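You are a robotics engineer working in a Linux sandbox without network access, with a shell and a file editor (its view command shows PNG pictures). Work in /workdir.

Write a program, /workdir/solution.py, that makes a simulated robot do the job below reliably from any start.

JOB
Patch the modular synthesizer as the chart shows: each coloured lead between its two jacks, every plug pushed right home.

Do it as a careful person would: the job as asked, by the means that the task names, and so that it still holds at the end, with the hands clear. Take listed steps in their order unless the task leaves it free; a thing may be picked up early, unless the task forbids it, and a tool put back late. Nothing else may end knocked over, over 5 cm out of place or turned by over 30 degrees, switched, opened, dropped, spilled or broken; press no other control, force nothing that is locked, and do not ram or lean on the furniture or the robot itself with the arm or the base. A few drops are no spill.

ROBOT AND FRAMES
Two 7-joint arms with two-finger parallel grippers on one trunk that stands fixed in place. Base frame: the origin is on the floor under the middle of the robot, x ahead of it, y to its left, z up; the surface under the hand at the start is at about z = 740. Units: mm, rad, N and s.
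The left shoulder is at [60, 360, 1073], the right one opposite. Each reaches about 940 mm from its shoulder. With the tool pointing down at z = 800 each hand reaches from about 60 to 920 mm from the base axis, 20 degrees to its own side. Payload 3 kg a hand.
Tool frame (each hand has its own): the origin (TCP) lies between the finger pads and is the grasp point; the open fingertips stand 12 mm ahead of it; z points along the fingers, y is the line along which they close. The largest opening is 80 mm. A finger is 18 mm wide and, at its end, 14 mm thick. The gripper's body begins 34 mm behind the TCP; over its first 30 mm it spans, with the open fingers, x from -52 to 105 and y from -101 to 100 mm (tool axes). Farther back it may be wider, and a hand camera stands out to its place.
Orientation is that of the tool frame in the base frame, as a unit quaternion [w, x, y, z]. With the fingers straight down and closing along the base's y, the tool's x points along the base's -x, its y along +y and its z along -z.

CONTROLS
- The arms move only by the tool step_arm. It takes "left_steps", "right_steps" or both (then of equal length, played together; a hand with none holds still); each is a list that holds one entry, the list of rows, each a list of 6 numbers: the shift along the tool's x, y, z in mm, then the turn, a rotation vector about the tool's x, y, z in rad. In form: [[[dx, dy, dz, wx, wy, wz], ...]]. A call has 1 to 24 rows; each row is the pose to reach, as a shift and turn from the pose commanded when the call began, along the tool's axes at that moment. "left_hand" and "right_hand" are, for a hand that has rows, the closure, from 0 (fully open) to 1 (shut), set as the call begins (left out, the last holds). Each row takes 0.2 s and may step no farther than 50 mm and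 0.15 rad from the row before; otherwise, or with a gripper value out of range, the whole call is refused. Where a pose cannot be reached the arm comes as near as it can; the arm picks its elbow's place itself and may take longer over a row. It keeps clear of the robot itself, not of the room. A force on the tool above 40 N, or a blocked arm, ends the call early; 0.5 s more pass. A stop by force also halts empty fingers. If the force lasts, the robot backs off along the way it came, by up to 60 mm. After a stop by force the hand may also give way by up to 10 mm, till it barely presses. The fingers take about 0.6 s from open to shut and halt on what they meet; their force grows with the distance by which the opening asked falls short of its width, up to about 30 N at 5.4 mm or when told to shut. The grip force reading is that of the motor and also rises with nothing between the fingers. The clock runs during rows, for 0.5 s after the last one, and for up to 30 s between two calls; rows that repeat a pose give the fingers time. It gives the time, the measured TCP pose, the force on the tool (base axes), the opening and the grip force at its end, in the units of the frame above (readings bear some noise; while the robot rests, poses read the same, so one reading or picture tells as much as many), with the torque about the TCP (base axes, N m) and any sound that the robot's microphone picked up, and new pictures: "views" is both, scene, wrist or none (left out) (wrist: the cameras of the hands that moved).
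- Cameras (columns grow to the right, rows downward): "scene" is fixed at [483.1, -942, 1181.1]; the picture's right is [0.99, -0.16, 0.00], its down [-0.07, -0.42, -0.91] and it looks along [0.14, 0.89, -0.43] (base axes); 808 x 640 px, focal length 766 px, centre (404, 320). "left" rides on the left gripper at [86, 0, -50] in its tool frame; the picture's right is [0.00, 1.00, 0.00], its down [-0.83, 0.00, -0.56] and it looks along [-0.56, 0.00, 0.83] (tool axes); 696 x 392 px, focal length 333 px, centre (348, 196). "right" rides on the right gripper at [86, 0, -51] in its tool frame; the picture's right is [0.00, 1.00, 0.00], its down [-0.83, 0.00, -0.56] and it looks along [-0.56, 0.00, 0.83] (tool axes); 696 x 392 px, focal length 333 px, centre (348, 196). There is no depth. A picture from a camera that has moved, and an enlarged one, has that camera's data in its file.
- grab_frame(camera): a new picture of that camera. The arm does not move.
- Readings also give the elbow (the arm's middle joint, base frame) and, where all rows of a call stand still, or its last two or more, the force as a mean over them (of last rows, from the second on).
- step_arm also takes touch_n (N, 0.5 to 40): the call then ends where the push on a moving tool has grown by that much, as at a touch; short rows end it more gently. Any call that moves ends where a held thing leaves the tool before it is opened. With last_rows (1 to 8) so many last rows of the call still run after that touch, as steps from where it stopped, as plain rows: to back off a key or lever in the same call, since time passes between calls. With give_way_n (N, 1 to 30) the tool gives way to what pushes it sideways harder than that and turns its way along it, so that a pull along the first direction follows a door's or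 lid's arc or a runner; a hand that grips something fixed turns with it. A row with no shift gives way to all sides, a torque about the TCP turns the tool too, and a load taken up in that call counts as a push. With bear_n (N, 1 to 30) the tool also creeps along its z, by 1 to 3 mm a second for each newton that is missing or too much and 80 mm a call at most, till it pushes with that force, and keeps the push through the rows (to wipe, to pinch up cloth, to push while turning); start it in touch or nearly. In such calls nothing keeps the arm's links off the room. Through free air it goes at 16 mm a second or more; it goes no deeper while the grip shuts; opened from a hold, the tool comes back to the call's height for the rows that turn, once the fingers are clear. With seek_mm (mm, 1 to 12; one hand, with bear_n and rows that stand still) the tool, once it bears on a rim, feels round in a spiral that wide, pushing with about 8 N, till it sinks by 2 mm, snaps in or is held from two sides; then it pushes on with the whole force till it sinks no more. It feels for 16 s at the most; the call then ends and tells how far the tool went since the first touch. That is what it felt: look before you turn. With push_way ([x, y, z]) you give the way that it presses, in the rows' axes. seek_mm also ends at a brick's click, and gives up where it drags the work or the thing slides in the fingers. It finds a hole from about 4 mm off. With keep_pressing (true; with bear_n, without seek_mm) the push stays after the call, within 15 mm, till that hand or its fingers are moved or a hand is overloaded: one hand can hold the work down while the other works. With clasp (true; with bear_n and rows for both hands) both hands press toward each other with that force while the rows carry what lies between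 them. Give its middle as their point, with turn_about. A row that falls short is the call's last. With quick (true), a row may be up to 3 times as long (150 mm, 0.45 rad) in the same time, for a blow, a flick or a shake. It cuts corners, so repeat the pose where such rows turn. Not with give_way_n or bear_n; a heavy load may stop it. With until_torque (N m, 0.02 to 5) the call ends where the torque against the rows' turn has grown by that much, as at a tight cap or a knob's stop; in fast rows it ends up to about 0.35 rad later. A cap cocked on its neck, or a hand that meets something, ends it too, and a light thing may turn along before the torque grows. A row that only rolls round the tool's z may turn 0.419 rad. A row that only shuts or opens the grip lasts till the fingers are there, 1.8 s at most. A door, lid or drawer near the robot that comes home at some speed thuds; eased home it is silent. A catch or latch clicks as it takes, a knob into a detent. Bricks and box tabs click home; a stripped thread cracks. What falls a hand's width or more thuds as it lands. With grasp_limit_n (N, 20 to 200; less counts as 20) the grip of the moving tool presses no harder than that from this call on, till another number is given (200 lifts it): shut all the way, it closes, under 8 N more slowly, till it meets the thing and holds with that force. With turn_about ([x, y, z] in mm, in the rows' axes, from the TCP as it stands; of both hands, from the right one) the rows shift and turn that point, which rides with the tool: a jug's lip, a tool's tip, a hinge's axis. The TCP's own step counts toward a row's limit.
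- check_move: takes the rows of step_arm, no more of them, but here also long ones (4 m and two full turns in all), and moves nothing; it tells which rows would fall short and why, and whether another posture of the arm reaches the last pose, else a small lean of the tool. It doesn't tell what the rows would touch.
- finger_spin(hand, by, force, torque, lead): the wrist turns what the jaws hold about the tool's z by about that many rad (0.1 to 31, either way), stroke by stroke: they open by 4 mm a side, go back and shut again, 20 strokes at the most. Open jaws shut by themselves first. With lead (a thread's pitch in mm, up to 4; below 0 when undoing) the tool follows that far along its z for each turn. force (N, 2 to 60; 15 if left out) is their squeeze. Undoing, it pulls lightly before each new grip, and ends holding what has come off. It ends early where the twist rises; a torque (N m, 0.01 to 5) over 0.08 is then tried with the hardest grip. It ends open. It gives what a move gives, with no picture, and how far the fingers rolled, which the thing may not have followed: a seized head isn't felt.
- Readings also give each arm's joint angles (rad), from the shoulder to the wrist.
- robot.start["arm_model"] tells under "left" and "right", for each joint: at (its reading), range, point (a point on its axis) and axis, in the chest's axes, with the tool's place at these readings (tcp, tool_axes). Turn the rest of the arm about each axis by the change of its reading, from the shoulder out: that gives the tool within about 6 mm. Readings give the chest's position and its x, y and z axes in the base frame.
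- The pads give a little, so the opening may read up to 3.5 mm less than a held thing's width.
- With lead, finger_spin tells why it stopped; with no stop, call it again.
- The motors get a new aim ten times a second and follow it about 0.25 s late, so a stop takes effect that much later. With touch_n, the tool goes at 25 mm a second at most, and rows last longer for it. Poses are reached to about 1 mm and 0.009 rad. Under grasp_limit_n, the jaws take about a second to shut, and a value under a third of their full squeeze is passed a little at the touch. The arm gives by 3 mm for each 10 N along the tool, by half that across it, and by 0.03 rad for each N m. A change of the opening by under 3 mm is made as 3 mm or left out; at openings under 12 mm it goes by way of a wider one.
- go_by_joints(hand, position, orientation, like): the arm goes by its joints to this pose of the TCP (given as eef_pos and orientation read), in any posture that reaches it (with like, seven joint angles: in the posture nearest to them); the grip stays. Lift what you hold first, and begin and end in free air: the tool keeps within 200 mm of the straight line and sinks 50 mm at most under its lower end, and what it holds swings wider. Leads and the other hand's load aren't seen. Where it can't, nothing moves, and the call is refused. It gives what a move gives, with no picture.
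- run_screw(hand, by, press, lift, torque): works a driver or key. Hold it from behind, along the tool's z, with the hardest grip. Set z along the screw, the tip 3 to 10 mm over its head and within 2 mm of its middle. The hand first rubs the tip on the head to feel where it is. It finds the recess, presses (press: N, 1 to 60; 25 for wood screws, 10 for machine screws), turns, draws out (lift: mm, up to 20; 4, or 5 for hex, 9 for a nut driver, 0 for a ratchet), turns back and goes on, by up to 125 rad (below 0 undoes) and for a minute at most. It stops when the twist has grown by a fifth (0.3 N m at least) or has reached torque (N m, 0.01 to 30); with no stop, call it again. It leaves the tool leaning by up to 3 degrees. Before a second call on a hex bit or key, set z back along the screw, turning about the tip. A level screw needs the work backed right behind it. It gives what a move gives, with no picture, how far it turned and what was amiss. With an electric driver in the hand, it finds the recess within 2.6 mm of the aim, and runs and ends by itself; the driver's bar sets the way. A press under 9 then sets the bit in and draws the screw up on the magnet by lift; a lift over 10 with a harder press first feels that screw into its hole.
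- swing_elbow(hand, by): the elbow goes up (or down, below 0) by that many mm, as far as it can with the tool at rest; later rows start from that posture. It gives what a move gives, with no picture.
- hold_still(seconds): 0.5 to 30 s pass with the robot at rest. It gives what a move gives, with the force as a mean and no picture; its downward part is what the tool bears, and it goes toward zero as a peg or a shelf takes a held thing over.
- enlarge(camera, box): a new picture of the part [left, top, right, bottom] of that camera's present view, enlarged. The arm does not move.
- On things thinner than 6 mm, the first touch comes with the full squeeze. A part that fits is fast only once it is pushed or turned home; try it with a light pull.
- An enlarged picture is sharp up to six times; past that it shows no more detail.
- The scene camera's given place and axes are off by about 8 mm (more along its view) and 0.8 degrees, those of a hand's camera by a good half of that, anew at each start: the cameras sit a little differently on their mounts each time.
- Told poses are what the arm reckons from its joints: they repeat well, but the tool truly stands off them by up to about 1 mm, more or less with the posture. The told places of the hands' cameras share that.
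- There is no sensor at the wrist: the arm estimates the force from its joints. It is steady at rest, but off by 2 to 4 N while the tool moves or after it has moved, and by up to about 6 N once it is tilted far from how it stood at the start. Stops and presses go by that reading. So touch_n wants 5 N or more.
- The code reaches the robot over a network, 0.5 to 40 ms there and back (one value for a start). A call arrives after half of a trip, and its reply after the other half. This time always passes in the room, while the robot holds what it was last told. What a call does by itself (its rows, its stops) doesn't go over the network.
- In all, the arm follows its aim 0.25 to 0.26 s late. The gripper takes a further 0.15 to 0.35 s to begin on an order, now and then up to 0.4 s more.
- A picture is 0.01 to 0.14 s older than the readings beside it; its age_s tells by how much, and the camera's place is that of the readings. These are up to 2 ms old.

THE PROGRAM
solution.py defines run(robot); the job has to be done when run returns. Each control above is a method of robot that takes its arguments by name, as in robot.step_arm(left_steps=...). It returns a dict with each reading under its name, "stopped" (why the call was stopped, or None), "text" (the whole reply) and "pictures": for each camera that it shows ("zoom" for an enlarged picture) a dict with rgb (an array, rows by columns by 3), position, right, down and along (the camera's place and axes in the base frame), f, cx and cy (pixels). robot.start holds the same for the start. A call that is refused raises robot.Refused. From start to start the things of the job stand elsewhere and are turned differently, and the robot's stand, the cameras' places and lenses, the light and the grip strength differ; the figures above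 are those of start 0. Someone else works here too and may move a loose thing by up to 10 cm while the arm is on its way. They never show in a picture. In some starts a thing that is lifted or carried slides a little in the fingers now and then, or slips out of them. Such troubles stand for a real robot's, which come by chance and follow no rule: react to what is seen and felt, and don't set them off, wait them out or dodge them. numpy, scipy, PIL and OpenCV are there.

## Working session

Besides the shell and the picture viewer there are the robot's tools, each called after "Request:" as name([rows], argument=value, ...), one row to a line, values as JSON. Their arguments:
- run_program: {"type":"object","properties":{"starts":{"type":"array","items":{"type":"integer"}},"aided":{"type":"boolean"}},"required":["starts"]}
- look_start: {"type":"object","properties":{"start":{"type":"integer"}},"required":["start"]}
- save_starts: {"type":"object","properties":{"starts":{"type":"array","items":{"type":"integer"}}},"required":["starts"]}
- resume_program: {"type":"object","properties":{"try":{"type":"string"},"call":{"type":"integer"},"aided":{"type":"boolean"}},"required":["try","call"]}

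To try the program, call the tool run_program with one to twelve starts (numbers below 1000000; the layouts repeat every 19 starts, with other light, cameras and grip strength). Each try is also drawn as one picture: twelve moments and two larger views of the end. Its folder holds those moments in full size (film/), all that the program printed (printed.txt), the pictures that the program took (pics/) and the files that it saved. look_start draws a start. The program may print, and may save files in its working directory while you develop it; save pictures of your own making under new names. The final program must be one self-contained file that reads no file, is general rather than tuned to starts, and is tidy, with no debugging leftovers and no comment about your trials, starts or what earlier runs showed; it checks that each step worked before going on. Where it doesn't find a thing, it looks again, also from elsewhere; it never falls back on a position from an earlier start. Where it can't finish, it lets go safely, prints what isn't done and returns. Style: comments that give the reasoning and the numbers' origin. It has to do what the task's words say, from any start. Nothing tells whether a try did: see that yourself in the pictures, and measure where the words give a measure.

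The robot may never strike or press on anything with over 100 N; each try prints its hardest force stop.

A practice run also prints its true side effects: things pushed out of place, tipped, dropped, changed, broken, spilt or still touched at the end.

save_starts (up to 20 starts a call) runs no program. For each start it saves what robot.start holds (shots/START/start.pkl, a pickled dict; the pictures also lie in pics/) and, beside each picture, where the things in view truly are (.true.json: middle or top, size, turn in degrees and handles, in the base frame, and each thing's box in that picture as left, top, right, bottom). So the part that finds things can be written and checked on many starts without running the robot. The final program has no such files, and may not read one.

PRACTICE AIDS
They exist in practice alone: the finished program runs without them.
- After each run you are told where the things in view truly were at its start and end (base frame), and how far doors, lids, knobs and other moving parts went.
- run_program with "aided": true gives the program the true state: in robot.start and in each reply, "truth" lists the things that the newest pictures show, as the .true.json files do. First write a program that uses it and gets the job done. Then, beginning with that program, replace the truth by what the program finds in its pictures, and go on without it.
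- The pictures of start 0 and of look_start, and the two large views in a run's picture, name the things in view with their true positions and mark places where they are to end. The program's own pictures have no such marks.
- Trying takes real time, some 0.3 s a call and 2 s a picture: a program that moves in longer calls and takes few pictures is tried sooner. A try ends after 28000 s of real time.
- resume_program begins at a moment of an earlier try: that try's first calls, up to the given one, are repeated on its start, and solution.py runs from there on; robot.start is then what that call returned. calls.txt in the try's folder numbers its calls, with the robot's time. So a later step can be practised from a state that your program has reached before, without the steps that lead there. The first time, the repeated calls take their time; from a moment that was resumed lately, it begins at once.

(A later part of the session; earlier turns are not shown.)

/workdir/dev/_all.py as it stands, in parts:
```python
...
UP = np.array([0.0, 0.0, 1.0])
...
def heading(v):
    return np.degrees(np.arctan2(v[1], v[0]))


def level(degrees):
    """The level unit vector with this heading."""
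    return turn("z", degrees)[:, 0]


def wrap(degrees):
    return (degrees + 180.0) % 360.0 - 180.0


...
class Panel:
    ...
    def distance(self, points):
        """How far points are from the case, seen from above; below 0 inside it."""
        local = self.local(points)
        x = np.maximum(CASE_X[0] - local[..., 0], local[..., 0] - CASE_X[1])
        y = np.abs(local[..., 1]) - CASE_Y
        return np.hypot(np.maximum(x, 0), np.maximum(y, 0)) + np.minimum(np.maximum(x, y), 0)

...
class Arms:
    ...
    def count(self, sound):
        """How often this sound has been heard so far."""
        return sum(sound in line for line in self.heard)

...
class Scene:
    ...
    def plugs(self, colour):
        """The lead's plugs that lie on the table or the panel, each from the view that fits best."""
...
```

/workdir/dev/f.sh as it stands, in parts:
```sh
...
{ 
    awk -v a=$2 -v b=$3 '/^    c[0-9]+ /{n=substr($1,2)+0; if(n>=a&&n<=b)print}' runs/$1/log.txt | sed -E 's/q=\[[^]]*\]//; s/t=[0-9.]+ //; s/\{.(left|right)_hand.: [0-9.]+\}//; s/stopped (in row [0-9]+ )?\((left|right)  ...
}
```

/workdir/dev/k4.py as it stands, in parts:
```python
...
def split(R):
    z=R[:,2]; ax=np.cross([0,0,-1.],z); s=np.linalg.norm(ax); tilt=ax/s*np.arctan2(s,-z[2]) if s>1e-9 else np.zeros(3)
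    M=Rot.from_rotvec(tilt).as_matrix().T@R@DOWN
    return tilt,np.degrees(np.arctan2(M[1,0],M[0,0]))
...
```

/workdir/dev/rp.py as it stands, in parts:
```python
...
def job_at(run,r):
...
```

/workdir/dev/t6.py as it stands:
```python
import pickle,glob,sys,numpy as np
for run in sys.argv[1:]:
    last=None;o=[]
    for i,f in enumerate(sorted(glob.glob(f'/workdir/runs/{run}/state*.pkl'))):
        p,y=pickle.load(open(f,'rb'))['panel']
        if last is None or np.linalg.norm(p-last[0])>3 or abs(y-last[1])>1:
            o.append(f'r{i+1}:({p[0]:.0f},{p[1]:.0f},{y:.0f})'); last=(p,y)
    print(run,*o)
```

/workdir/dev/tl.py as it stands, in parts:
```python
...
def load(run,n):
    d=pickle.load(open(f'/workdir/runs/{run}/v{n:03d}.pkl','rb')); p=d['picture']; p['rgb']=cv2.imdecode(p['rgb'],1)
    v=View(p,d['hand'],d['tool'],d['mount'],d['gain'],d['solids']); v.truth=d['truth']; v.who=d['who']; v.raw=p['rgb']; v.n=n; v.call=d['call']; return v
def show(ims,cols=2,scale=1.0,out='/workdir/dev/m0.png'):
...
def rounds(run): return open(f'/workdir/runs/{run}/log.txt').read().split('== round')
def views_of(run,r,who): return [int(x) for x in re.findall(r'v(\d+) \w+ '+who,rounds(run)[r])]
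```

View /workdir/dev/m0.png

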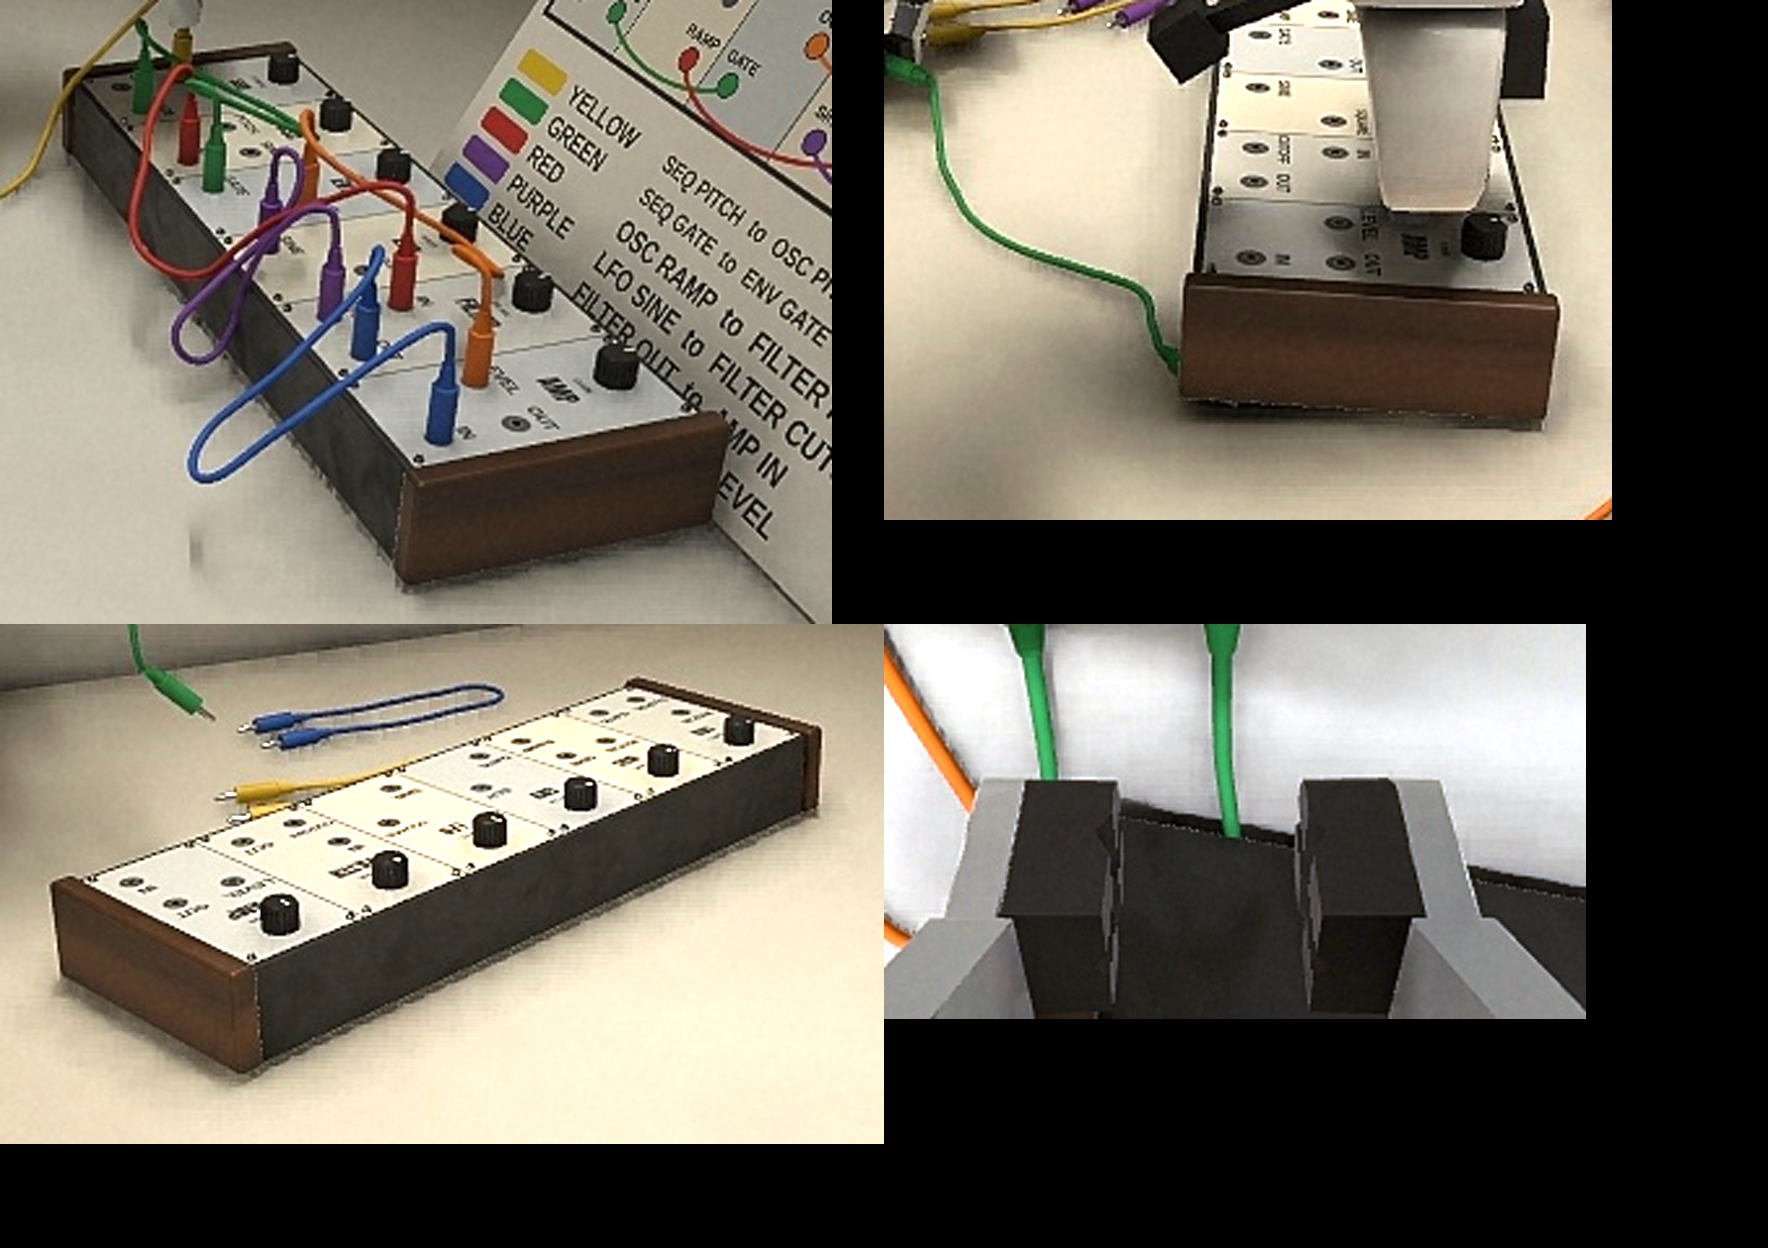

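```bash
cd /workdir; ls dev; cat dev/x3.py 2>/dev/null | head -30; python3 dev/t6.py $(ls runs | grep "^020\|^017"); for s in 19 7 9 21; do echo == $s; grep -E "ROUND.*True$| (draw_out|lift) " runs/020_start$s/log.txt | sed -E 's/q=\[[^]]*\]//; s/t=[0-9.]+ //; s/ +/ /g' | grep -A4 ROUND | cut -c1-110; done
```

```text
_all.py
a.png
b.png
ba0.py
build.sh
cal008.pkl
col.py
dbg.py
e1.py
e2.py
e3.py
e4.py
e5.py
ed.py
ed1.py
ed2.py
ed3.py
ed4.py
f.sh
k1.py
k2.py
k3.py
k4.py
kin.py
lib0.py
m0.png
m1.png
m2.png
m3.png
m4.png
mont.py
rng.py
rp.py
src_017
sum.py
t1.py
t10.py
t11.py
t12.py
t13.py
t14.py
t15.py
t16.py
t2.py
t3.py
t4.py
t5.py
t6.py
t7.py
t8.py
t9.py
tl.py
x1.py
x2.py
x3.py
x4.py
x5.py
def _run(robot):
    J=Job(robot); A=J.arms; h="left"
    def frames(giver,H):
        out=SIDE[giver]*np.cross(UP,unit(at_height(H,0)))
        s,c=np.sin(np.radians(40)),np.cos(np.radians(40)); way,n=out*s-UP*c,out*c+UP*s
        return np.stack([way,np.cross(way,n),-n],1),np.stack([n,np.cross(way,n),way],1)@turn('y',10),way,n
    def t(f,*a,**k):
        try: return f(*a,**k)
        except Exception as e: log("ERR",e)
    A.go("right",(520,-420,1080),upright(0,10))
    home=(np.array([480,330,1100.]),upright(0,10))
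    t(A.unwind,h,*home)
    for H in ([500,-160,935],[460,100,935],[620,-100,935]):
        H=np.array(H,float); offer,take,way,n=frames("left",H); log("GIVER",H)
        t(A.go,h,H+[-80,0,-30],upright(0))
        t(A.go,h,H,offer)
        r=t(A.call,"swing_elbow",hand=h,by=150); log(r and r["text"][-200:])
        t(A.go,h,H+50*n+25*way)
        t(A.unwind,h,*home)
    for H in ([480,200,935],[600,-80,935]):
        H=np.array(H,float); offer,take,way,n=frames("right",H); log("INSERTER",H)
        for side in (-100,100): t(A.go,h,H+take@[0,side*np.sign(take[0,1]),-125],take)
        t(A.go,h,H-24*way)
        r=t(A.call,"swing_elbow",hand=h,by=150)
        t(A.go,h,H+[110,0,-30],upright(50,10))
        t(A.unwind,h,*home)
    for y in (500,560,620):
        log("wall test",y); r=t(A.call,"check_move",left_steps=[[[0,y-330,0,0,0,0]]]); log(r and r["text"][-300:])
    t(A.unwind,h,np.array([480,640,1100.]),upright(0,10)) if False else None
017_start0 r1:(606,-2,1)
017_start10 r1:(737,-1,-4)
017_start12 r1:(674,-63,0)
017_start14 r1:(689,-67,-1)
017_start17 r1:(687,-68,13)
017_start2 r1:(680,-6,-1)
017_start3 r1:(608,-11,2)
017_start5 r1:(656,-56,1)
017_start6 r1:(675,-3,-10)
017_start9 r1:(657,52,-4)
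020_start1 r1:(591,38,6)
020_start11 r1:(682,-71,-3) r3:(623,-20,-24) r4:(527,30,-46) r5:(586,125,-66)
020_start13 r1:(613,35,-1)
020_start19 r1:(607,-1,1) r3:(601,-6,3) r6:(595,-4,2) r11:(570,-21,10)
020_start21 r1:(681,-6,-1)
020_start25 r1:(675,-3,-10) r8:(668,-4,-8)
020_start29 r1:(736,-1,-4)
020_start33 r1:(689,-68,-1)
020_start4 r1:(684,0,-2)
020_start7 r1:(623,34,0)
020_start8 r1:(607,-59,1)
020_start9 r1:(657,52,-3)
== 19
ROUND purple anchor None jack 11 ('left', array([504. , 166.5, 746. ]), 166, 0, True) pinned True
ROUND purple anchor None jack 11 ('left', array([494.5, 128.4, 746. ]), 164, 0, True) pinned True
 c66 draw_out L p=[495.8 128.8 766.3] F=[ 4.8 -0.3 -3.9] op=10.2 ey=321 
 c67 draw_out L p=[262.9 62.5 767.4] F=[1. 1.9 1.7] op=10.2 ey=250 
 c68 lift L p=[ 420.1 62.7 1085.5] F=[-0.7 1.3 -1.3] op=10.2 ey=322 
 c121 lift R p=[ 603.8 -91.6 1085.1] F=[ 1.8 -0.3 -0.2] op=10.4 ey=-327 
--
ROUND green anchor None jack 1 ('right', array([ 516.3, -209.6, 746. ]), 170, 0, True) pinned True
 c193 draw_out R p=[ 515.7 -209.9 765. ] F=[ 1. -0.9 -0.5] op=10.2 ey=-302 
 c194 draw_out R p=[281.2 -99.4 767.3] F=[1.5 0.1 0.1] op=10.2 ey=-238 
 c195 lift R p=[ 418.5 -99.8 1085.4] F=[ 1. 0.1 -0.7] op=10.2 ey=-378 
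 c303 lift L p=[ 463.4 329.2 1086.1] F=[-1. 1.5 -1.1] op=10.2 ey=307 
ROUND yellow anchor None jack 3 ('left', array([506.8, 248.8, 746. ]), 178, 0, True) pinned True
 c416 draw_out L p=[505.8 249.5 766. ] F=[ 0.9 1.6 -0.1] op=10.2 ey=343 
 c417 draw_out L p=[275.9 129.7 766.8] F=[ 6.7 4.2 -0.3] op=10.2 ey=253 
 c418 lift L p=[ 419.5 128.7 1085.2] F=[-1. 2.2 -0.2] op=10.4 ey=362 
 c453 lift R p=[ 593.3 -450.7 1084.5] F=[ 1.4 1. -1.1] op=10.2 ey=-369 
== 7
ROUND green anchor None jack 1 ('right', array([ 477.1, -140. , 746. ]), -159, 0, True) pinned True
 c47 draw_out R p=[ 477.2 -141.1 764.7] F=[ 2.3 2.1 -0.7] op=10.0 ey=-314 
 c48 draw_out R p=[ 386. -386.1 766.7] F=[ 1.5 -0.9 -1.1] op=10.0 ey=-406 
 c49 lift R p=[ 420.1 -385.6 1085.6] F=[ 0.7 0.5 -0.8] op=10.0 ey=-256 
ROUND purple anchor None jack 11 ('left', array([545.9, 292.9, 746. ]), 162, 0, True) pinned True
 c164 draw_out L p=[546.4 292.8 764.9] F=[ 3.9 -1.3 -2.3] op=10.0 ey=384 
 c165 draw_out L p=[372.1 487.2 766.8] F=[ 0.8 -1.4 -0.5] op=10.0 ey=451 
 c166 lift L p=[ 420.9 450.1 1085.3] F=[ 0. -0.3 -0.8] op=10.0 ey=238 
 c276 lift L p=[ 595. 449. 1083.8] F=[ 0. -0.6 0.1] op=10.2 ey=370 
--
ROUND orange anchor None jack None ('right', array([ 551.9, -324.5, 742.5]), -22, 0, False) pinned True
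 c488 draw_out R p=[ 551.8 -325.5 764.8] F=[ 1.9 -1. 0. ] op=2.7 ey=-406 
 c489 draw_out R p=[ 325.9 -195.4 766.3] F=[2.1 0.2 1.6] op=2.7 ey=-302 
 c490 lift R p=[ 421.5 -196. 1085.7] F=[1.7 1.1 0.8] op=2.6 ey=-317 
 c517 lift L p=[ 451. -56. 1084.6] F=[0. 0.5 0.5] op=10.0 ey=301 
== 9
ROUND purple anchor None jack 11 ('left', array([540.9, 258.6, 745.5]), 167, 0, True) pinned True
 c48 draw_out L p=[540.8 257.9 765.2] F=[-1.6 -0.1 -2.7] op=10.1 ey=387 
 c49 draw_out L p=[293.4 181.5 766.6] F=[-0.2 1.5 0.8] op=10.1 ey=295 
 c50 lift L p=[ 418.8 181.8 1086.1] F=[-1.3 0.3 -1.1] op=10.1 ey=309 
ROUND green anchor None jack 1 ('right', array([ 489.6, -183.4, 745.5]), -179, 0, True) pinned True
 c162 draw_out R p=[ 489.6 -183.1 766.1] F=[-0.9 1.5 -3.8] op=10.1 ey=-312 
 c163 draw_out R p=[264.1 -55.3 767.8] F=[-0.7 -0.5 -1.4] op=10.1 ey=-232 
 c164 lift R p=[ 418.9 -56.1 1085.5] F=[-1.5 -0.8 -3.1] op=10.1 ey=-342 
 c272 lift L p=[ 490.8 451.4 1085.3] F=[-2.6 0.8 -1.3] op=10.1 ey=316 
== 21
ROUND green anchor None jack 1 ('right', array([ 487.3, -210. , 746.4]), -169, 0, True) pinned True
 c48 draw_out R p=[ 485. -211. 765.9] F=[ 1.1 1.4 -1.7] op=10.4 ey=-346 
 c49 draw_out R p=[ 361.5 -438.7 766.6] F=[-2.1 3.1 -0.8] op=10.4 ey=-428 
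 c50 lift R p=[ 419.9 -437.1 1085.7] F=[-0.7 0.9 -1. ] op=10.4 ey=-250 
ROUND purple anchor None jack 11 ('left', array([536.4, 151.2, 746.4]), 153, 0, True) pinned True
 c216 draw_out L p=[536.3 149.2 765.6] F=[ 0.9 -3. -1.5] op=10.4 ey=335 
 c217 draw_out L p=[344.8 327.5 766.6] F=[-2.1 -1.7 -1.6] op=10.4 ey=370 
 c218 lift L p=[ 419.9 328.1 1086.4] F=[-1.9 -2.2 0.3] op=10.4 ey=261 
 c263 lift R p=[ 677.9 -89.5 1086.5] F=[-0.7 -0.4 -1.3] op=10.4 ey=-332 
```

```bash
cd /workdir/dev; cat rp.py | head -40; cat > t17.py <<'E'
from tl import *
from rp import job_at
for run in sys.argv[1:]:
    R=rounds(run); out=[]
    for r in range(2,len(R)):
        m=re.search(r'ROUND (\w+) anchor (\d+) jack (\w+)',R[r])
        if not m or 'trail' not in R[r-1] or 'TROUBLE' in R[r-1]: continue
        J=job_at(run,r); c=m.group(1); a=int(m.group(2))
        ps=J.scene.plugs(c)
        tr=re.findall(r'trail (\w) p=\[([^\]]*)\]',R[r-1]); st=np.array(tr[-3][1].split(),float)-J.panel.jacks[a]
        s=f'{run[4:]} r{r} {c[:3]}{a} {tr[0][0]} start {np.hypot(*st[:2]):.0f}@{wrap(heading(st)-180):.0f} -> '
        if ps:
            d=ps[0].front-J.panel.jacks[a]; s+=f'{np.hypot(*d[:2]):.0f}@{wrap(heading(d)-180):.0f} way {wrap(heading(ps[0].way)-180):.0f} gap {J.panel.distance(ps[0].middle):.0f}'
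        else: s+='none'
        s+=' '+('ok' if m.group(3)!='None' else 'UNPLUG' if 'None None' in R[r] else 'DRAG')
        print(s,flush=True)
E
timeout 570 python3 t17.py $(ls ../runs | grep "^020" | grep -v start11) > land020.txt; cat land020.txt
```

```text
"""replay the planner on recorded rounds: python3 rp.py run [rounds]"""
from tl import *
import _all
_all.log=lambda *a:None
class R:
    Refused=Exception
    def __init__(s,n): s.start=pickle.load(open(f'/workdir/shots/{n%19}/start.pkl','rb'))
def job_at(run,r):
    n=int(run.split('start')[1]); job=Job(R(n)); txt=rounds(run)[r]
    c=int(re.search(r'after call (\d+)',txt)[1]); st=pickle.load(open(f'/workdir/runs/{run}/state{c:04d}.pkl','rb'))
    job.panel=Panel(*st['panel']); job.plan=st['plan']; job.chart=st['chart']; job.seated=st['seated']; job.tries=st['tries']; job.arms.wall=st['wall'] if st['wall']<1e4 else 560
    job.freed={c for c in job.chart if job.anchor(c) is not None}|set(st.get('freed',()))
    vs=[load(run,k) for k in views_of(run,r,'survey')]
    if not vs: return None,None
    job.panel=track_panel(vs[:2],job.panel,job.plan)
    job.scene=Scene(vs,job.panel,[c for c in job.chart if job.anchor(c) is not None])
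    return job,txt
if __name__=='__main__':
    run=sys.argv[1]
    for r in [int(a) for a in sys.argv[2:]] or range(1,len(rounds(run))):
        job,txt=job_at(run,r)
        if not job: continue
        t=time.time(); cols=job.left_to_do(); cols=[c for c in cols if job.anchor(c) is not None][:1] or cols
        c,g,j=job.choose(cols)
        old=re.search(r'ROUND (.*)',txt); old=re.sub(r'array|[(),\'\[\]]|\.\d+','',old[1]) if old else ''
        new=f"{c} j{j} "+(f"{g.hand[0]} {g.point[:2].round()} h{heading(g.way):.0f} sk{g.skew} back{g.back} cost{job.grasp_cost(c,g):.1f}" if g else '-')
        print(run[4:],r,new,'| old',re.sub(' +',' ',old)[:60],f'{time.time()-t:.1f}s')Traceback (most recent call last):
  File "/workdir/dev/t17.py", line 9, in <module>
    ps=J.scene.plugs(c)
       ^^^^^^^
AttributeError: 'tuple' object has no attribute 'scene'
```

```bash
cd /workdir/dev; sed -i 's/J=job_at(run,r);/J=job_at(run,r)[0];/' t17.py; (timeout 570 python3 t17.py $(ls ../runs | grep "^020" | grep -v start11) > land020.txt &  timeout 570 python3 t17.py $(ls ../runs | grep "^017") > land017.txt; wait); sort -k3,3 -s land020.txt | sed 's/start//g'; echo; grep -c . land017.txt;  sort -k3,3 -s land017.txt | sed 's/start//g' | grep -v ok
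```

```text
1 r4 blu15 R  260@6 -> 219@-7 way -22 gap 178 ok
13 r6 blu15 R  260@-1 -> 221@-11 way -18 gap 182 ok
19 r8 blu15 R  249@2 -> 182@-14 way -49 gap 143 ok
21 r11 blu15 R  330@-1 -> 199@2 way 20 gap 163 ok
25 r4 blu15 R  300@-10 -> 190@-2 way 17 gap 152 ok
29 r5 blu15 R  330@-34 -> 209@-26 way 5 gap 157 ok
33 r6 blu15 R  331@-51 -> 205@-44 way -25 gap 113 ok
4 r5 blu15 R  330@-2 -> 202@-30 way -50 gap 147 ok
7 r6 blu15 R  270@0 -> 198@-17 way -29 gap 154 ok
8 r2 blu15 R  260@1 -> 171@10 way 39 gap 134 ok
9 r6 blu15 R  300@-13 -> 178@-46 way -62 gap 100 ok
1 r2 gre1 L  230@6 -> 194@6 way -12 gap 157 ok
13 r2 gre1 L  300@29 -> 90@7 way 17 gap 53 ok
19 r6 gre1 L  240@2 -> 138@10 way 133 gap 121 ok
21 r2 gre1 L  331@19 -> 196@57 way 75 gap 75 DRAG
25 r2 gre1 L  330@0 -> 198@-9 way -8 gap 161 ok
29 r2 gre1 L  330@26 -> 202@59 way 75 gap 65 DRAG
33 r4 gre1 L  330@9 -> 191@3 way -22 gap 154 ok
4 r11 gre1 L  330@-2 -> 197@-10 way -27 gap 160 ok
7 r2 gre1 L  270@0 -> 131@27 way 54 gap 86 ok
8 r4 gre1 L  261@11 -> 211@22 way 35 gap 162 ok
9 r4 gre1 L  320@-3 -> 199@9 way 36 gap 161 ok
13 r16 ora13 R  300@9 -> 185@28 way 64 gap 97 ok
25 r19 ora13 R  330@-8 -> 196@1 way -111 gap 137 ok
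7 r11 ora13 R  330@-30 -> 208@-22 way 28 gap 121 ok
1 r13 ora7 L  280@6 -> 215@16 way 28 gap 139 ok
19 r14 ora7 L  330@40 -> 194@31 way -20 gap 110 ok
21 r19 ora7 L  329@-1 -> 173@67 way 101 gap 8 UNPLUG
21 r20 ora7 L  330@9 -> 188@59 way 91 gap 35 UNPLUG
21 r22 ora7 R  330@39 -> 89@-24 way 150 gap 34 UNPLUG
21 r23 ora7 L  330@-1 -> 107@-18 way 156 gap 54 DRAG
25 r15 ora7 L  330@2 -> 185@44 way 71 gap 52 UNPLUG
25 r16 ora7 L  329@2 -> 214@30 way 51 gap 103 ok
29 r9 ora7 L  329@-4 -> 175@63 way 91 gap 9 UNPLUG
29 r10 ora7 L  330@-4 -> 215@27 way 46 gap 117 ok
33 r19 ora7 L  330@-31 -> 186@-37 way -65 gap 84 DRAG
4 r9 ora7 L  330@-2 -> 199@-11 way -44 gap 126 ok
8 r8 ora7 L  290@1 -> 190@-2 way -34 gap 119 ok
9 r10 ora7 L  330@-3 -> 196@-12 way -43 gap 124 ok
13 r4 pur11 R  260@-1 -> 166@10 way 41 gap 129 ok
19 r3 pur11 R  258@-10 -> 55@20 way 125 gap 35 UNPLUG
19 r4 pur11 R  271@-17 -> 64@22 way 121 gap 43 UNPLUG
19 r24 pur11 R  240@10 -> 112@-5 way -47 gap 77 ok
25 r6 pur11 R  311@-10 -> 179@-59 way -80 gap 89 DRAG
33 r2 pur11 R  329@-1 -> 189@4 way 23 gap 153 ok
4 r2 pur11 R  329@-2 -> 188@2 way 23 gap 151 ok
7 r4 pur11 R  270@0 -> 171@6 way 40 gap 136 ok
8 r10 pur11 R  260@1 -> 202@-12 way -7 gap 160 ok
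9 r2 pur11 R  300@-3 -> 210@-0 way -0 gap 173 ok
1 r9 pur8 L  240@6 -> 188@22 way 41 gap 146 ok
21 r8 pur8 L  330@-1 -> 172@50 way 65 gap 78 DRAG
29 r16 pur8 L  331@-4 -> 183@33 way 50 gap 115 ok
1 r6 red5 L  240@16 -> 201@16 way -12 gap 162 ok
13 r10 red5 L  259@-1 -> 202@-1 way -23 gap 166 ok
19 r11 red5 L  330@60 -> 217@80 way 91 gap 51 UNPLUG
19 r12 red5 L  330@60 -> 243@62 way 64 gap 119 ok
21 r13 red5 L  329@-1 -> 193@-4 way -25 gap 157 ok
25 r10 red5 L  330@2 -> 215@23 way 36 gap 152 ok
29 r7 red5 L  330@-4 -> 204@6 way 8 gap 164 ok
33 r8 red5 L  330@-1 -> 194@34 way 50 gap 127 ok
4 r7 red5 L  330@-2 -> 210@21 way 36 gap 158 ok
7 r8 red5 L  280@10 -> 216@33 way 57 gap 150 ok
8 r6 red5 L  260@1 -> 221@10 way 23 gap 183 ok
9 r8 red5 L  310@-3 -> 193@-8 way -29 gap 157 ok
21 r16 yel2 L  329@19 -> 208@13 way 3 gap 129 ok
25 r12 yel2 L  329@-8 -> 186@41 way 60 gap 57 DRAG
29 r12 yel2 L  330@-4 -> 185@50 way 71 gap 47 UNPLUG
29 r13 yel2 L  330@-4 -> 209@28 way 39 gap 108 ok
4 r14 yel2 L  330@28 -> 206@56 way 70 gap 43 UNPLUG
7 r15 yel2 L  310@10 -> 201@-6 way -40 gap 130 ok
9 r13 yel2 L  331@27 -> 208@7 way -26 gap 133 ok
1 r11 yel3 R  290@26 -> 188@30 way 70 gap 107 ok
13 r12 yel3 R  300@-1 -> 225@-21 way -43 gap 142 ok
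19 r17 yel3 R  230@0 -> 133@-14 way 7 gap 49 ok
33 r10 yel3 R  330@-1 -> 182@-56 way -80 gap 56 DRAG
8 r12 yel3 R  290@1 -> 179@-50 way -80 gap 57 ok

1
0 r2 pur11 R  172@-17 -> 107@15 way 91 gap 80 UNPLUGTraceback (most recent call last):
  File "/workdir/dev/t17.py", line 10, in <module>
    tr=re.findall(r'trail (\w) p=\[([^\]]*)\]',R[r-1]); st=np.array(tr[-3][1].split(),float)-J.panel.jacks[a]
                                                                    ~~^^^^
IndexError: list index out of range
```

```bash
cd /workdir/dev; cat > t18.py <<'E'
from tl import *
rows=[]
for l in open('land020.txt'):
    t=l.split(); run='020_'+t[0]; r=int(t[1][1:])
    ids=views_of(run,r-1,'insert'); d=pickle.load(open(f'/workdir/runs/{run}/v{ids[-1]:03d}.pkl','rb'))
    ex=wrap(heading(-d['tool'][1][:,0])-180)
    m=re.search(r'start (\d+)@(-?\d+) -> (\d+)@(-?\d+) way (-?\d+)',l); a=[int(x) for x in m.groups()]
    rows.append((t[3],round(ex),a[0],a[1],a[2],a[3],a[4],t[0][5:],t[1],t[2],t[-1]))
for r in sorted(rows): print(*r)
E
python3 t18.py | awk '{printf "%s%s", $0, (NR%2?"   |   ":"\n")}'
```

```text
L -20 330 -31 186 -37 -65 33 r19 ora7 DRAG   |   L -10 329 -8 186 41 60 25 r12 yel2 DRAG
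L -1 310 -3 193 -8 -29 9 r8 red5 ok   |   L -1 329 -1 173 67 101 21 r19 ora7 UNPLUG
L 0 240 2 138 10 133 19 r6 gre1 ok   |   L 0 259 -1 202 -1 -23 13 r10 red5 ok
L 0 270 0 131 27 54 7 r2 gre1 ok   |   L 0 290 1 190 -2 -34 8 r8 ora7 ok
L 0 320 -3 199 9 36 9 r4 gre1 ok   |   L 0 329 -4 175 63 91 29 r9 ora7 UNPLUG
L 0 329 -1 193 -4 -25 21 r13 red5 ok   |   L 0 329 2 214 30 51 25 r16 ora7 ok
L 0 330 -4 185 50 71 29 r12 yel2 UNPLUG   |   L 0 330 -4 204 6 8 29 r7 red5 ok
L 0 330 -4 209 28 39 29 r13 yel2 ok   |   L 0 330 -4 215 27 46 29 r10 ora7 ok
L 0 330 -3 196 -12 -43 9 r10 ora7 ok   |   L 0 330 -2 197 -10 -27 4 r11 gre1 ok
L 0 330 -2 199 -11 -44 4 r9 ora7 ok   |   L 0 330 -2 210 21 36 4 r7 red5 ok
L 0 330 -1 107 -18 156 21 r23 ora7 DRAG   |   L 0 330 -1 172 50 65 21 r8 pur8 DRAG
L 0 330 -1 194 34 50 33 r8 red5 ok   |   L 0 330 0 198 -9 -8 25 r2 gre1 ok
L 0 330 2 185 44 71 25 r15 ora7 UNPLUG   |   L 0 330 2 215 23 36 25 r10 red5 ok
L 0 331 -4 183 33 50 29 r16 pur8 ok   |   L 1 260 1 221 10 23 8 r6 red5 ok
L 10 230 6 194 6 -12 1 r2 gre1 ok   |   L 10 240 6 188 22 41 1 r9 pur8 ok
L 10 261 11 211 22 35 8 r4 gre1 ok   |   L 10 280 6 215 16 28 1 r13 ora7 ok
L 10 280 10 216 33 57 7 r8 red5 ok   |   L 10 310 10 201 -6 -40 7 r15 yel2 ok
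L 10 330 9 188 59 91 21 r20 ora7 UNPLUG   |   L 10 330 9 191 3 -22 33 r4 gre1 ok
L 20 240 16 201 16 -12 1 r6 red5 ok   |   L 20 329 19 208 13 3 21 r16 yel2 ok
L 20 331 19 196 57 75 21 r2 gre1 DRAG   |   L 30 300 29 90 7 17 13 r2 gre1 ok
L 30 330 26 202 59 75 29 r2 gre1 DRAG   |   L 30 330 28 206 56 70 4 r14 yel2 UNPLUG
L 30 331 27 208 7 -26 9 r13 yel2 ok   |   L 40 330 40 194 31 -20 19 r14 ora7 ok
L 61 330 60 217 80 91 19 r11 red5 UNPLUG   |   L 61 330 60 243 62 64 19 r12 red5 ok
R -50 331 -51 205 -44 -25 33 r6 blu15 ok   |   R -30 330 -34 209 -26 5 29 r5 blu15 ok
R -30 330 -30 208 -22 28 7 r11 ora13 ok   |   R -11 330 -8 196 1 -111 25 r19 ora13 ok
R -10 258 -10 55 20 125 19 r3 pur11 UNPLUG   |   R -10 300 -13 178 -46 -62 9 r6 blu15 ok
R -10 300 -10 190 -2 17 25 r4 blu15 ok   |   R -10 311 -10 179 -59 -80 25 r6 pur11 DRAG
R 0 230 0 133 -14 7 19 r17 yel3 ok   |   R 0 249 2 182 -14 -49 19 r8 blu15 ok
R 0 260 -1 166 10 41 13 r4 pur11 ok   |   R 0 260 -1 221 -11 -18 13 r6 blu15 ok
R 0 260 1 171 10 39 8 r2 blu15 ok   |   R 0 260 1 202 -12 -7 8 r10 pur11 ok
R 0 270 0 171 6 40 7 r4 pur11 ok   |   R 0 270 0 198 -17 -29 7 r6 blu15 ok
R 0 271 -17 64 22 121 19 r4 pur11 UNPLUG   |   R 0 290 1 179 -50 -80 8 r12 yel3 ok
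R 0 300 -3 210 0 0 9 r2 pur11 ok   |   R 0 300 -1 225 -21 -43 13 r12 yel3 ok
R 0 329 -2 188 2 23 4 r2 pur11 ok   |   R 0 329 -1 189 4 23 33 r2 pur11 ok
R 0 330 -2 202 -30 -50 4 r5 blu15 ok   |   R 0 330 -1 182 -56 -80 33 r10 yel3 DRAG
R 0 330 -1 199 2 20 21 r11 blu15 ok   |   R 10 260 6 219 -7 -22 1 r4 blu15 ok
R 30 290 26 188 30 70 1 r11 yel3 ok   |   R 30 300 9 185 28 64 13 r16 ora13 ok
R 40 240 10 112 -5 -47 19 r24 pur11 ok   |   R 40 330 39 89 -24 150 21 r22 ora7 UNPLUG
```

```bash
cd /workdir/dev; cat > t19.py <<'E'
from tl import *
ims=[]
for a in sys.argv[1:]:
    run,r=a.split(':'); run='020_start'+run; r=int(r)
    c=int(re.search(r'after call (\d+)',rounds(run)[r])[1])
    f=max(f for f in glob.glob(f'/workdir/runs/{run}/s*_insert.jpg') if int(f[-15:-11])<=c)
    ims.append(cv2.imread(f)[150:542,100:796,::-1])
    vs=[load(run,k) for k in views_of(run,r,'survey')[:2]]
    ims.append(np.hstack([vs[0].rgb[:,:400][::-1,::-1][:, 52:],vs[1].rgb[:,296:][::-1,::-1][:, :348]]))
show(ims,2,0.9)
E
python3 t19.py 29:9 21:19 21:8 33:10
```

```text
(no output)
```

View /workdir/dev/m0.png

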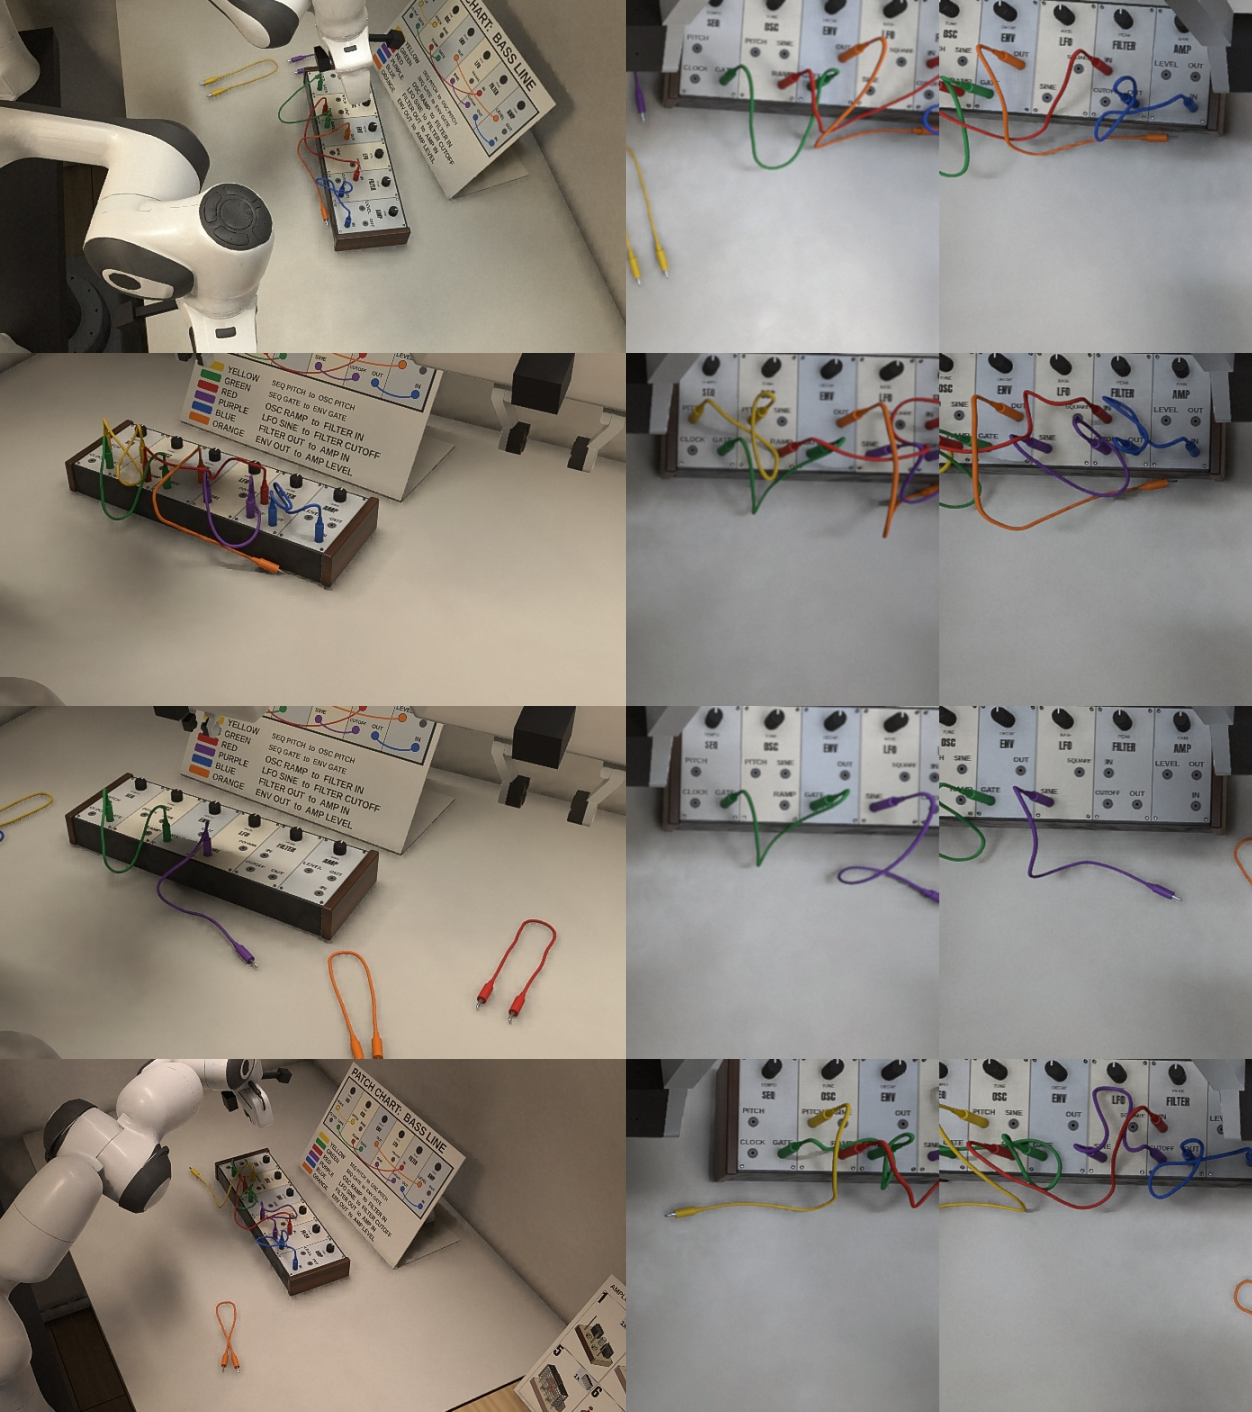

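```bash
cd /workdir/dev; cat > t20.py <<'E'
from tl import *
from rp import job_at
for l in list(open('land020.txt'))[int(sys.argv[1])::2]:
    t=l.split(); run='020_'+t[0]; r=int(t[1][1:])
    m=re.search(r'start (\d+)@(-?\d+) -> (\d+)@(-?\d+) way (-?\d+)',l); a=[int(x) for x in m.groups()]
    txt=rounds(run)[r-1]
    g=re.search(r"ROUND (\w+) anchor None jack \d+ \('(\w+)', array\(\[([^\]]*)\]\), (-?\d+)",txt)
    if not g: continue
    J=job_at(run,r-1)[0]; c=g[1]; p=np.array(g[3].split(','),float); w=level(float(g[4]))
    pts=J.scene.on_table[c]-p; left=np.cross(UP,w)
    ps=sorted(J.scene.plugs(c),key=lambda q:np.linalg.norm(q.front-p))
    o=(round((ps[1].middle-p)@left),round((ps[1].middle-p)@w)) if len(ps)>1 else None
    print(t[3],round((pts@left).mean()),o,'dev',a[3]-a[1],'way',a[4]-a[1],'r',a[2],'len',a[0],t[0][5:],t[1],t[2],'PIN' if txt.count('draw_out') else '',flush=True)
E
python3 t20.py 0 > s0.txt & python3 t20.py 1 > s1.txt; wait; cat s0.txt s1.txt | sort -k1,1 -k2,2n |  awk '{printf "%-62s%s", $0, (NR%2?"|":"\n")}'
```

```text
L -120 (-37, -14) dev 42 way 69 r 185 len 330 25 r15 ora7     |L -59 (-37, -15) dev 21 way 34 r 215 len 330 25 r10 red5      
L -49 (-132, -45) dev 28 way 42 r 206 len 330 4 r14 yel2      |L -28 (-43, -14) dev 12 way 39 r 199 len 320 9 r4 gre1 PIN    
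L -25 (-138, -238) dev 37 way 54 r 183 len 331 29 r16 pur8    |L -23 (-38, -13) dev 38 way 56 r 196 len 331 21 r2 gre1 PIN   
L -21 (-38, -13) dev 67 way 95 r 175 len 329 29 r9 ora7 PIN   |L -20 (-38, -13) dev 54 way 75 r 185 len 330 29 r12 yel2      
L -19 (-38, -14) dev 11 way 24 r 211 len 261 8 r4 gre1        |L -18 (-38, -13) dev 23 way 47 r 216 len 280 7 r8 red5        
L -16 (-37, -15) dev 35 way 51 r 194 len 330 33 r8 red5       |L -11 (-119, -202) dev 16 way 35 r 188 len 240 1 r9 pur8      
L -3 (38, -13) dev -3 way -35 r 190 len 290 8 r8 ora7 PIN     |L 6 (38, -13) dev 0 way -22 r 202 len 259 13 r10 red5         
L 9 (134, -121) dev -16 way -50 r 201 len 310 7 r15 yel2      |L 19 (38, -14) dev -5 way -26 r 193 len 310 9 r8 red5         
L 21 (38, -12) dev -6 way -31 r 191 len 330 33 r4 gre1        |L 22 (35, -1) dev -9 way -42 r 199 len 330 4 r9 ora7          
L 23 (-38, -14) dev 10 way 22 r 215 len 280 1 r13 ora7        |L 23 (134, -147) dev -6 way -16 r 208 len 329 21 r16 yel2     
L 33 (132, -81) dev -6 way -34 r 186 len 330 33 r19 ora7      |L 37 (103, -244) dev -20 way -53 r 208 len 331 9 r13 yel2     
R -80 (-120, -169) dev 9 way -103 r 196 len 330 25 r19 ora13  |R -44 (-135, -127) dev 19 way 55 r 185 len 300 13 r16 ora13   
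R -22 (-37, -13) dev 8 way 39 r 209 len 330 29 r5 blu15       |R -20 (-38, -13) dev 3 way 21 r 199 len 330 21 r11 blu15      
R -20 (-38, -14) dev 6 way 40 r 171 len 270 7 r4 pur11 PIN    |R -19 (-38, -14) dev 8 way 27 r 190 len 300 25 r4 blu15       
R -13 (-38, -14) dev 11 way 42 r 166 len 260 13 r4 pur11      |R -4 (38, -14) dev -16 way -51 r 182 len 249 19 r8 blu15      
R 20 (38, -12) dev -13 way -28 r 219 len 260 1 r4 blu15       |R 20 (44, -5) dev -28 way -48 r 202 len 330 4 r5 blu15        
R 21 (38, -14) dev -51 way -81 r 179 len 290 8 r12 yel3       |R 119 (173, -71) dev -14 way 7 r 133 len 230 19 r17 yel3      Traceback (most recent call last):
  File "/workdir/dev/t20.py", line 1, in <module>
    from tl import *
  File "/workdir/dev/tl.py", line 6, in <module>
    np.set_printoptions(precision=2, suppress=True, linewidth=170)
    ^^
NameError: name 'np' is not defined
```

```bash
cd /workdir; python3 dev/sum.py 020_start19 020_start33 020_start7 020_start21 020_start25 020_start13 | cut -c1-200; grep -h "insert [a-z]* [0-9]" runs/020_start21/log.txt runs/020_start25/log.txt | awk '$8>6 || $8<-2 || 1' | grep -B1 "proud -1[0-9]" | cut -c1-120
```

```text
#### 020_start19
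r1 c25 purple a- j11 L 504 166 746 166 0 plug PIN !! l:F40 N (readings are from after stop)
r3 c109 purple a11 j- -  [in F 5.44] ok
r4 c151 purple a11 j- - 
r8 c339 blue a15 j12 R 425 -146 746 131 0 plug  {refused} [in F 3.84] ok
r9 c391 yellow a- j3 L 506 248 746 178 0 plug PIN !! yellow plug does not sit right in left hand
r11 c488 red a5 j- -  [in F 1.5] ok
r14 c629 orange a7 j13 R 435 -97 746 160 0 plug  {refused} [in F 4.9] ok
r15 c680 purple a- j8 R 368 -136 746 -95 0 plug  !! left hand fell short of its goal
r17 c776 yellow a3 j2 L 456 136 746 160 15 plug  {refused} [in F 0.84] ok
r18 c826 purple a- j- L 336 -26 742 122 0 cord  !! fingers find no room beside purple lead
r19 c846 purple a- j- L 339 9 742 -32 0 cord 
r20 c870 purple a- j- R 416 -96 742 21 0 cord  !! fingers find no room beside purple lead
r21 c888 purple a- j- R 382 -97 742 25 0 cord  !! purple lead is not where it was
r22 c903 purple a- j- R 351 -107 742 6 0 cord  !! purple lead is not where it was
r24 c968 purple a11 j8 R 473 -97 746 139 30 plug  {refused} [in F 4.43] ok
END seated [1, 2, 3, 5, 6, 7, 8, 10, 11, 12, 13, 15] real 44
#### 020_start33
r4 c173 green a1 j6 R 501 75 745 158 0 plug  [in F 0.92] {pressed False} {home ['heard: snap']} (chk 6 m0.84 z2.3 s1.0) {home ['heard: snap']}
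r10 c514 yellow a3 j- L 627 189 745 100 0 plug 
r12 c580 orange a- j- R 493 -296 742 -98 0 cord  !! fingers find no room beside orange lead
r13 c598 orange a- j- R 490 -337 742 -110 0 cord PIN
r14 c632 orange a- j- R 527 -221 745 -4 0 plug  !! orange lead is not where it was
r15 c647 orange a- j- R 527 -221 742 -6 0 cord  !! orange lead is not where it was
r16 c665 orange a- j- R 567 -235 742 163 0 cord  !! fingers find no room beside orange lead
r17 c686 orange a- j- R 584 -206 742 -169 0 cord 
r19 c756 orange a7 j- L 583 49 746 116 40 plug 
END seated [1, 2, 3, 5, 6, 7, 8, 10, 11, 12, 13, 15] real 31
#### 020_start7
r2 c90 green a1 j6 L 504 127 746 -126 -30 plug  {refused} [in F 4.04] ok
r4 c206 purple a11 j8 L 452 -70 746 -140 0 plug  {refused} [in F 5.12] ok
r9 c462 orange a- j- R 551 -324 742 -22 0 cord PIN
r12 c600 yellow a- j- L 525 441 742 -7 0 cord  !! fingers find no room beside yellow lead
r13 c621 yellow a- j- L 556 438 742 0 0 cord 
r15 c697 yellow a2 j3 L 457 240 746 140 0 plug  [in F 4.59] ok (chk 5 m1.0 z1.8 s1.0) (chk 2 m0.98 z3.2 s1.0) (chk 3 m0.85 z3.4 s1.0) (chk 1 m0.56 z2.2 s0.59) (chk 13 m1.0 z-1.8 s1.0) (chk 15 m1.0 z-2
END seated [1, 2, 3, 5, 6, 7, 8, 10, 11, 12, 13, 15] real 32
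#### 020_start21
r2 c88 green a1 j- L 582 -6 745 -105 -68 plug  !! l:held thing left tool
r3 c108 green a1 j- L 595 -43 746 -103 -68 plug  !! green lead is too close to case
r4 c122 green a1 j- L 595 -42 746 -102 -68 plug 
r5 c141 green a1 j6 L 495 30 746 -145 0 plug  {refused} [in F 3.84] ok
r6 c193 purple a- j11 L 536 151 746 153 0 plug PIN [in F 3.61] [in F -15.81] [in F -15.71] [in F -15.81] !! purple plug did not go into its jack
r8 c322 purple a8 j- R 575 -143 746 -115 -55 plug 
r9 c342 purple a8 j11 R 480 -56 746 152 0 plug  {refused} [in F 4.93] ok
r14 c594 yellow a- j- L 565 311 743 -90 0 cord 
r17 c714 orange a- j- R 580 -314 743 -154 0 cord 
r19 c784 orange a7 j- -  [in F 1.69] ok
r20 c835 orange a7 j- - 
r22 c923 orange a7 j- -  [in F 2.93] ok
r23 c976 orange a7 j- L 603 47 746 156 20 plug  !! orange lead is too close to case
r24 c991 orange a7 j- L 604 47 746 157 20 plug  !! orange lead is too close to case
END seated [1, 2, 3, 5, 6, 7, 8, 10, 11, 12, 15] real 4190 s
#### 020_start25
r6 c310 purple a11 j- L 569 53 746 100 40 plug 
r8 c394 red a- j5 R 574 -346 745 150 0 plug  !! r:F40 N (readings are from after stop)
r12 c581 yellow a2 j- L 596 64 745 -119 -68 plug 
r15 c702 orange a7 j- -  [in F 3.14] ok
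r16 c753 orange a7 j13 L 520 -99 745 -129 -15 plug  [in F 5.09] [in F -4.58] [in F -13.77] [in F -14.68] !! orange plug did not go into its jack
r17 c813 orange a7 j- -  (chk 15 m0.96 z-1.6 s1.0)
END seated [1, 2, 3, 5, 6, 7, 8, 10, 11, 12, 13, 15] real 44
#### 020_start13
r2 c89 green a1 j6 L 525 176 745 -163 -15 plug  {refused} [in F 4.06] ok
r4 c197 purple a11 j8 L 448 -79 745 -139 0 plug  {refused} [in T -0.59] ok
r6 c298 blue a15 j12 R 392 -110 745 161 0 plug  !! r:F40 N (readings are from after stop)
r7 c318 blue a15 j- R 406 -116 745 160 0 plug 
r13 c593 orange a- j- R 566 -318 742 6 0 cord  !! r:F40 N (readings are from after stop)
r14 c616 orange a- j- R 577 -348 742 -8 0 cord 
END seated [1, 2, 3, 5, 6, 7, 8, 10, 11, 12, 13, 15] real 30
    insert purple 11 snap False proud 3.61 off [  2.9  -3.4 -10.4] match 0.64
    insert purple 11 snap False proud -15.81 off [  3.2   0.8 -29.8] match 0.57
    insert purple 11 snap False proud -15.71 off [  5.7  -2.8 -29.7] match 0.46
    insert purple 11 snap False proud -15.81 off [  0.6  -0.2 -29.8] match 0.41
--
    insert orange 13 snap False proud -4.58 off [  6.1  -0.6 -18.6] match 0.45
    insert orange 13 snap False proud -13.77 off [  0.    0.1 -27.8] match 0.6
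    insert orange 13 snap False proud -14.68 off [ -1.2  -0.3 -28.7] match 0.45
```

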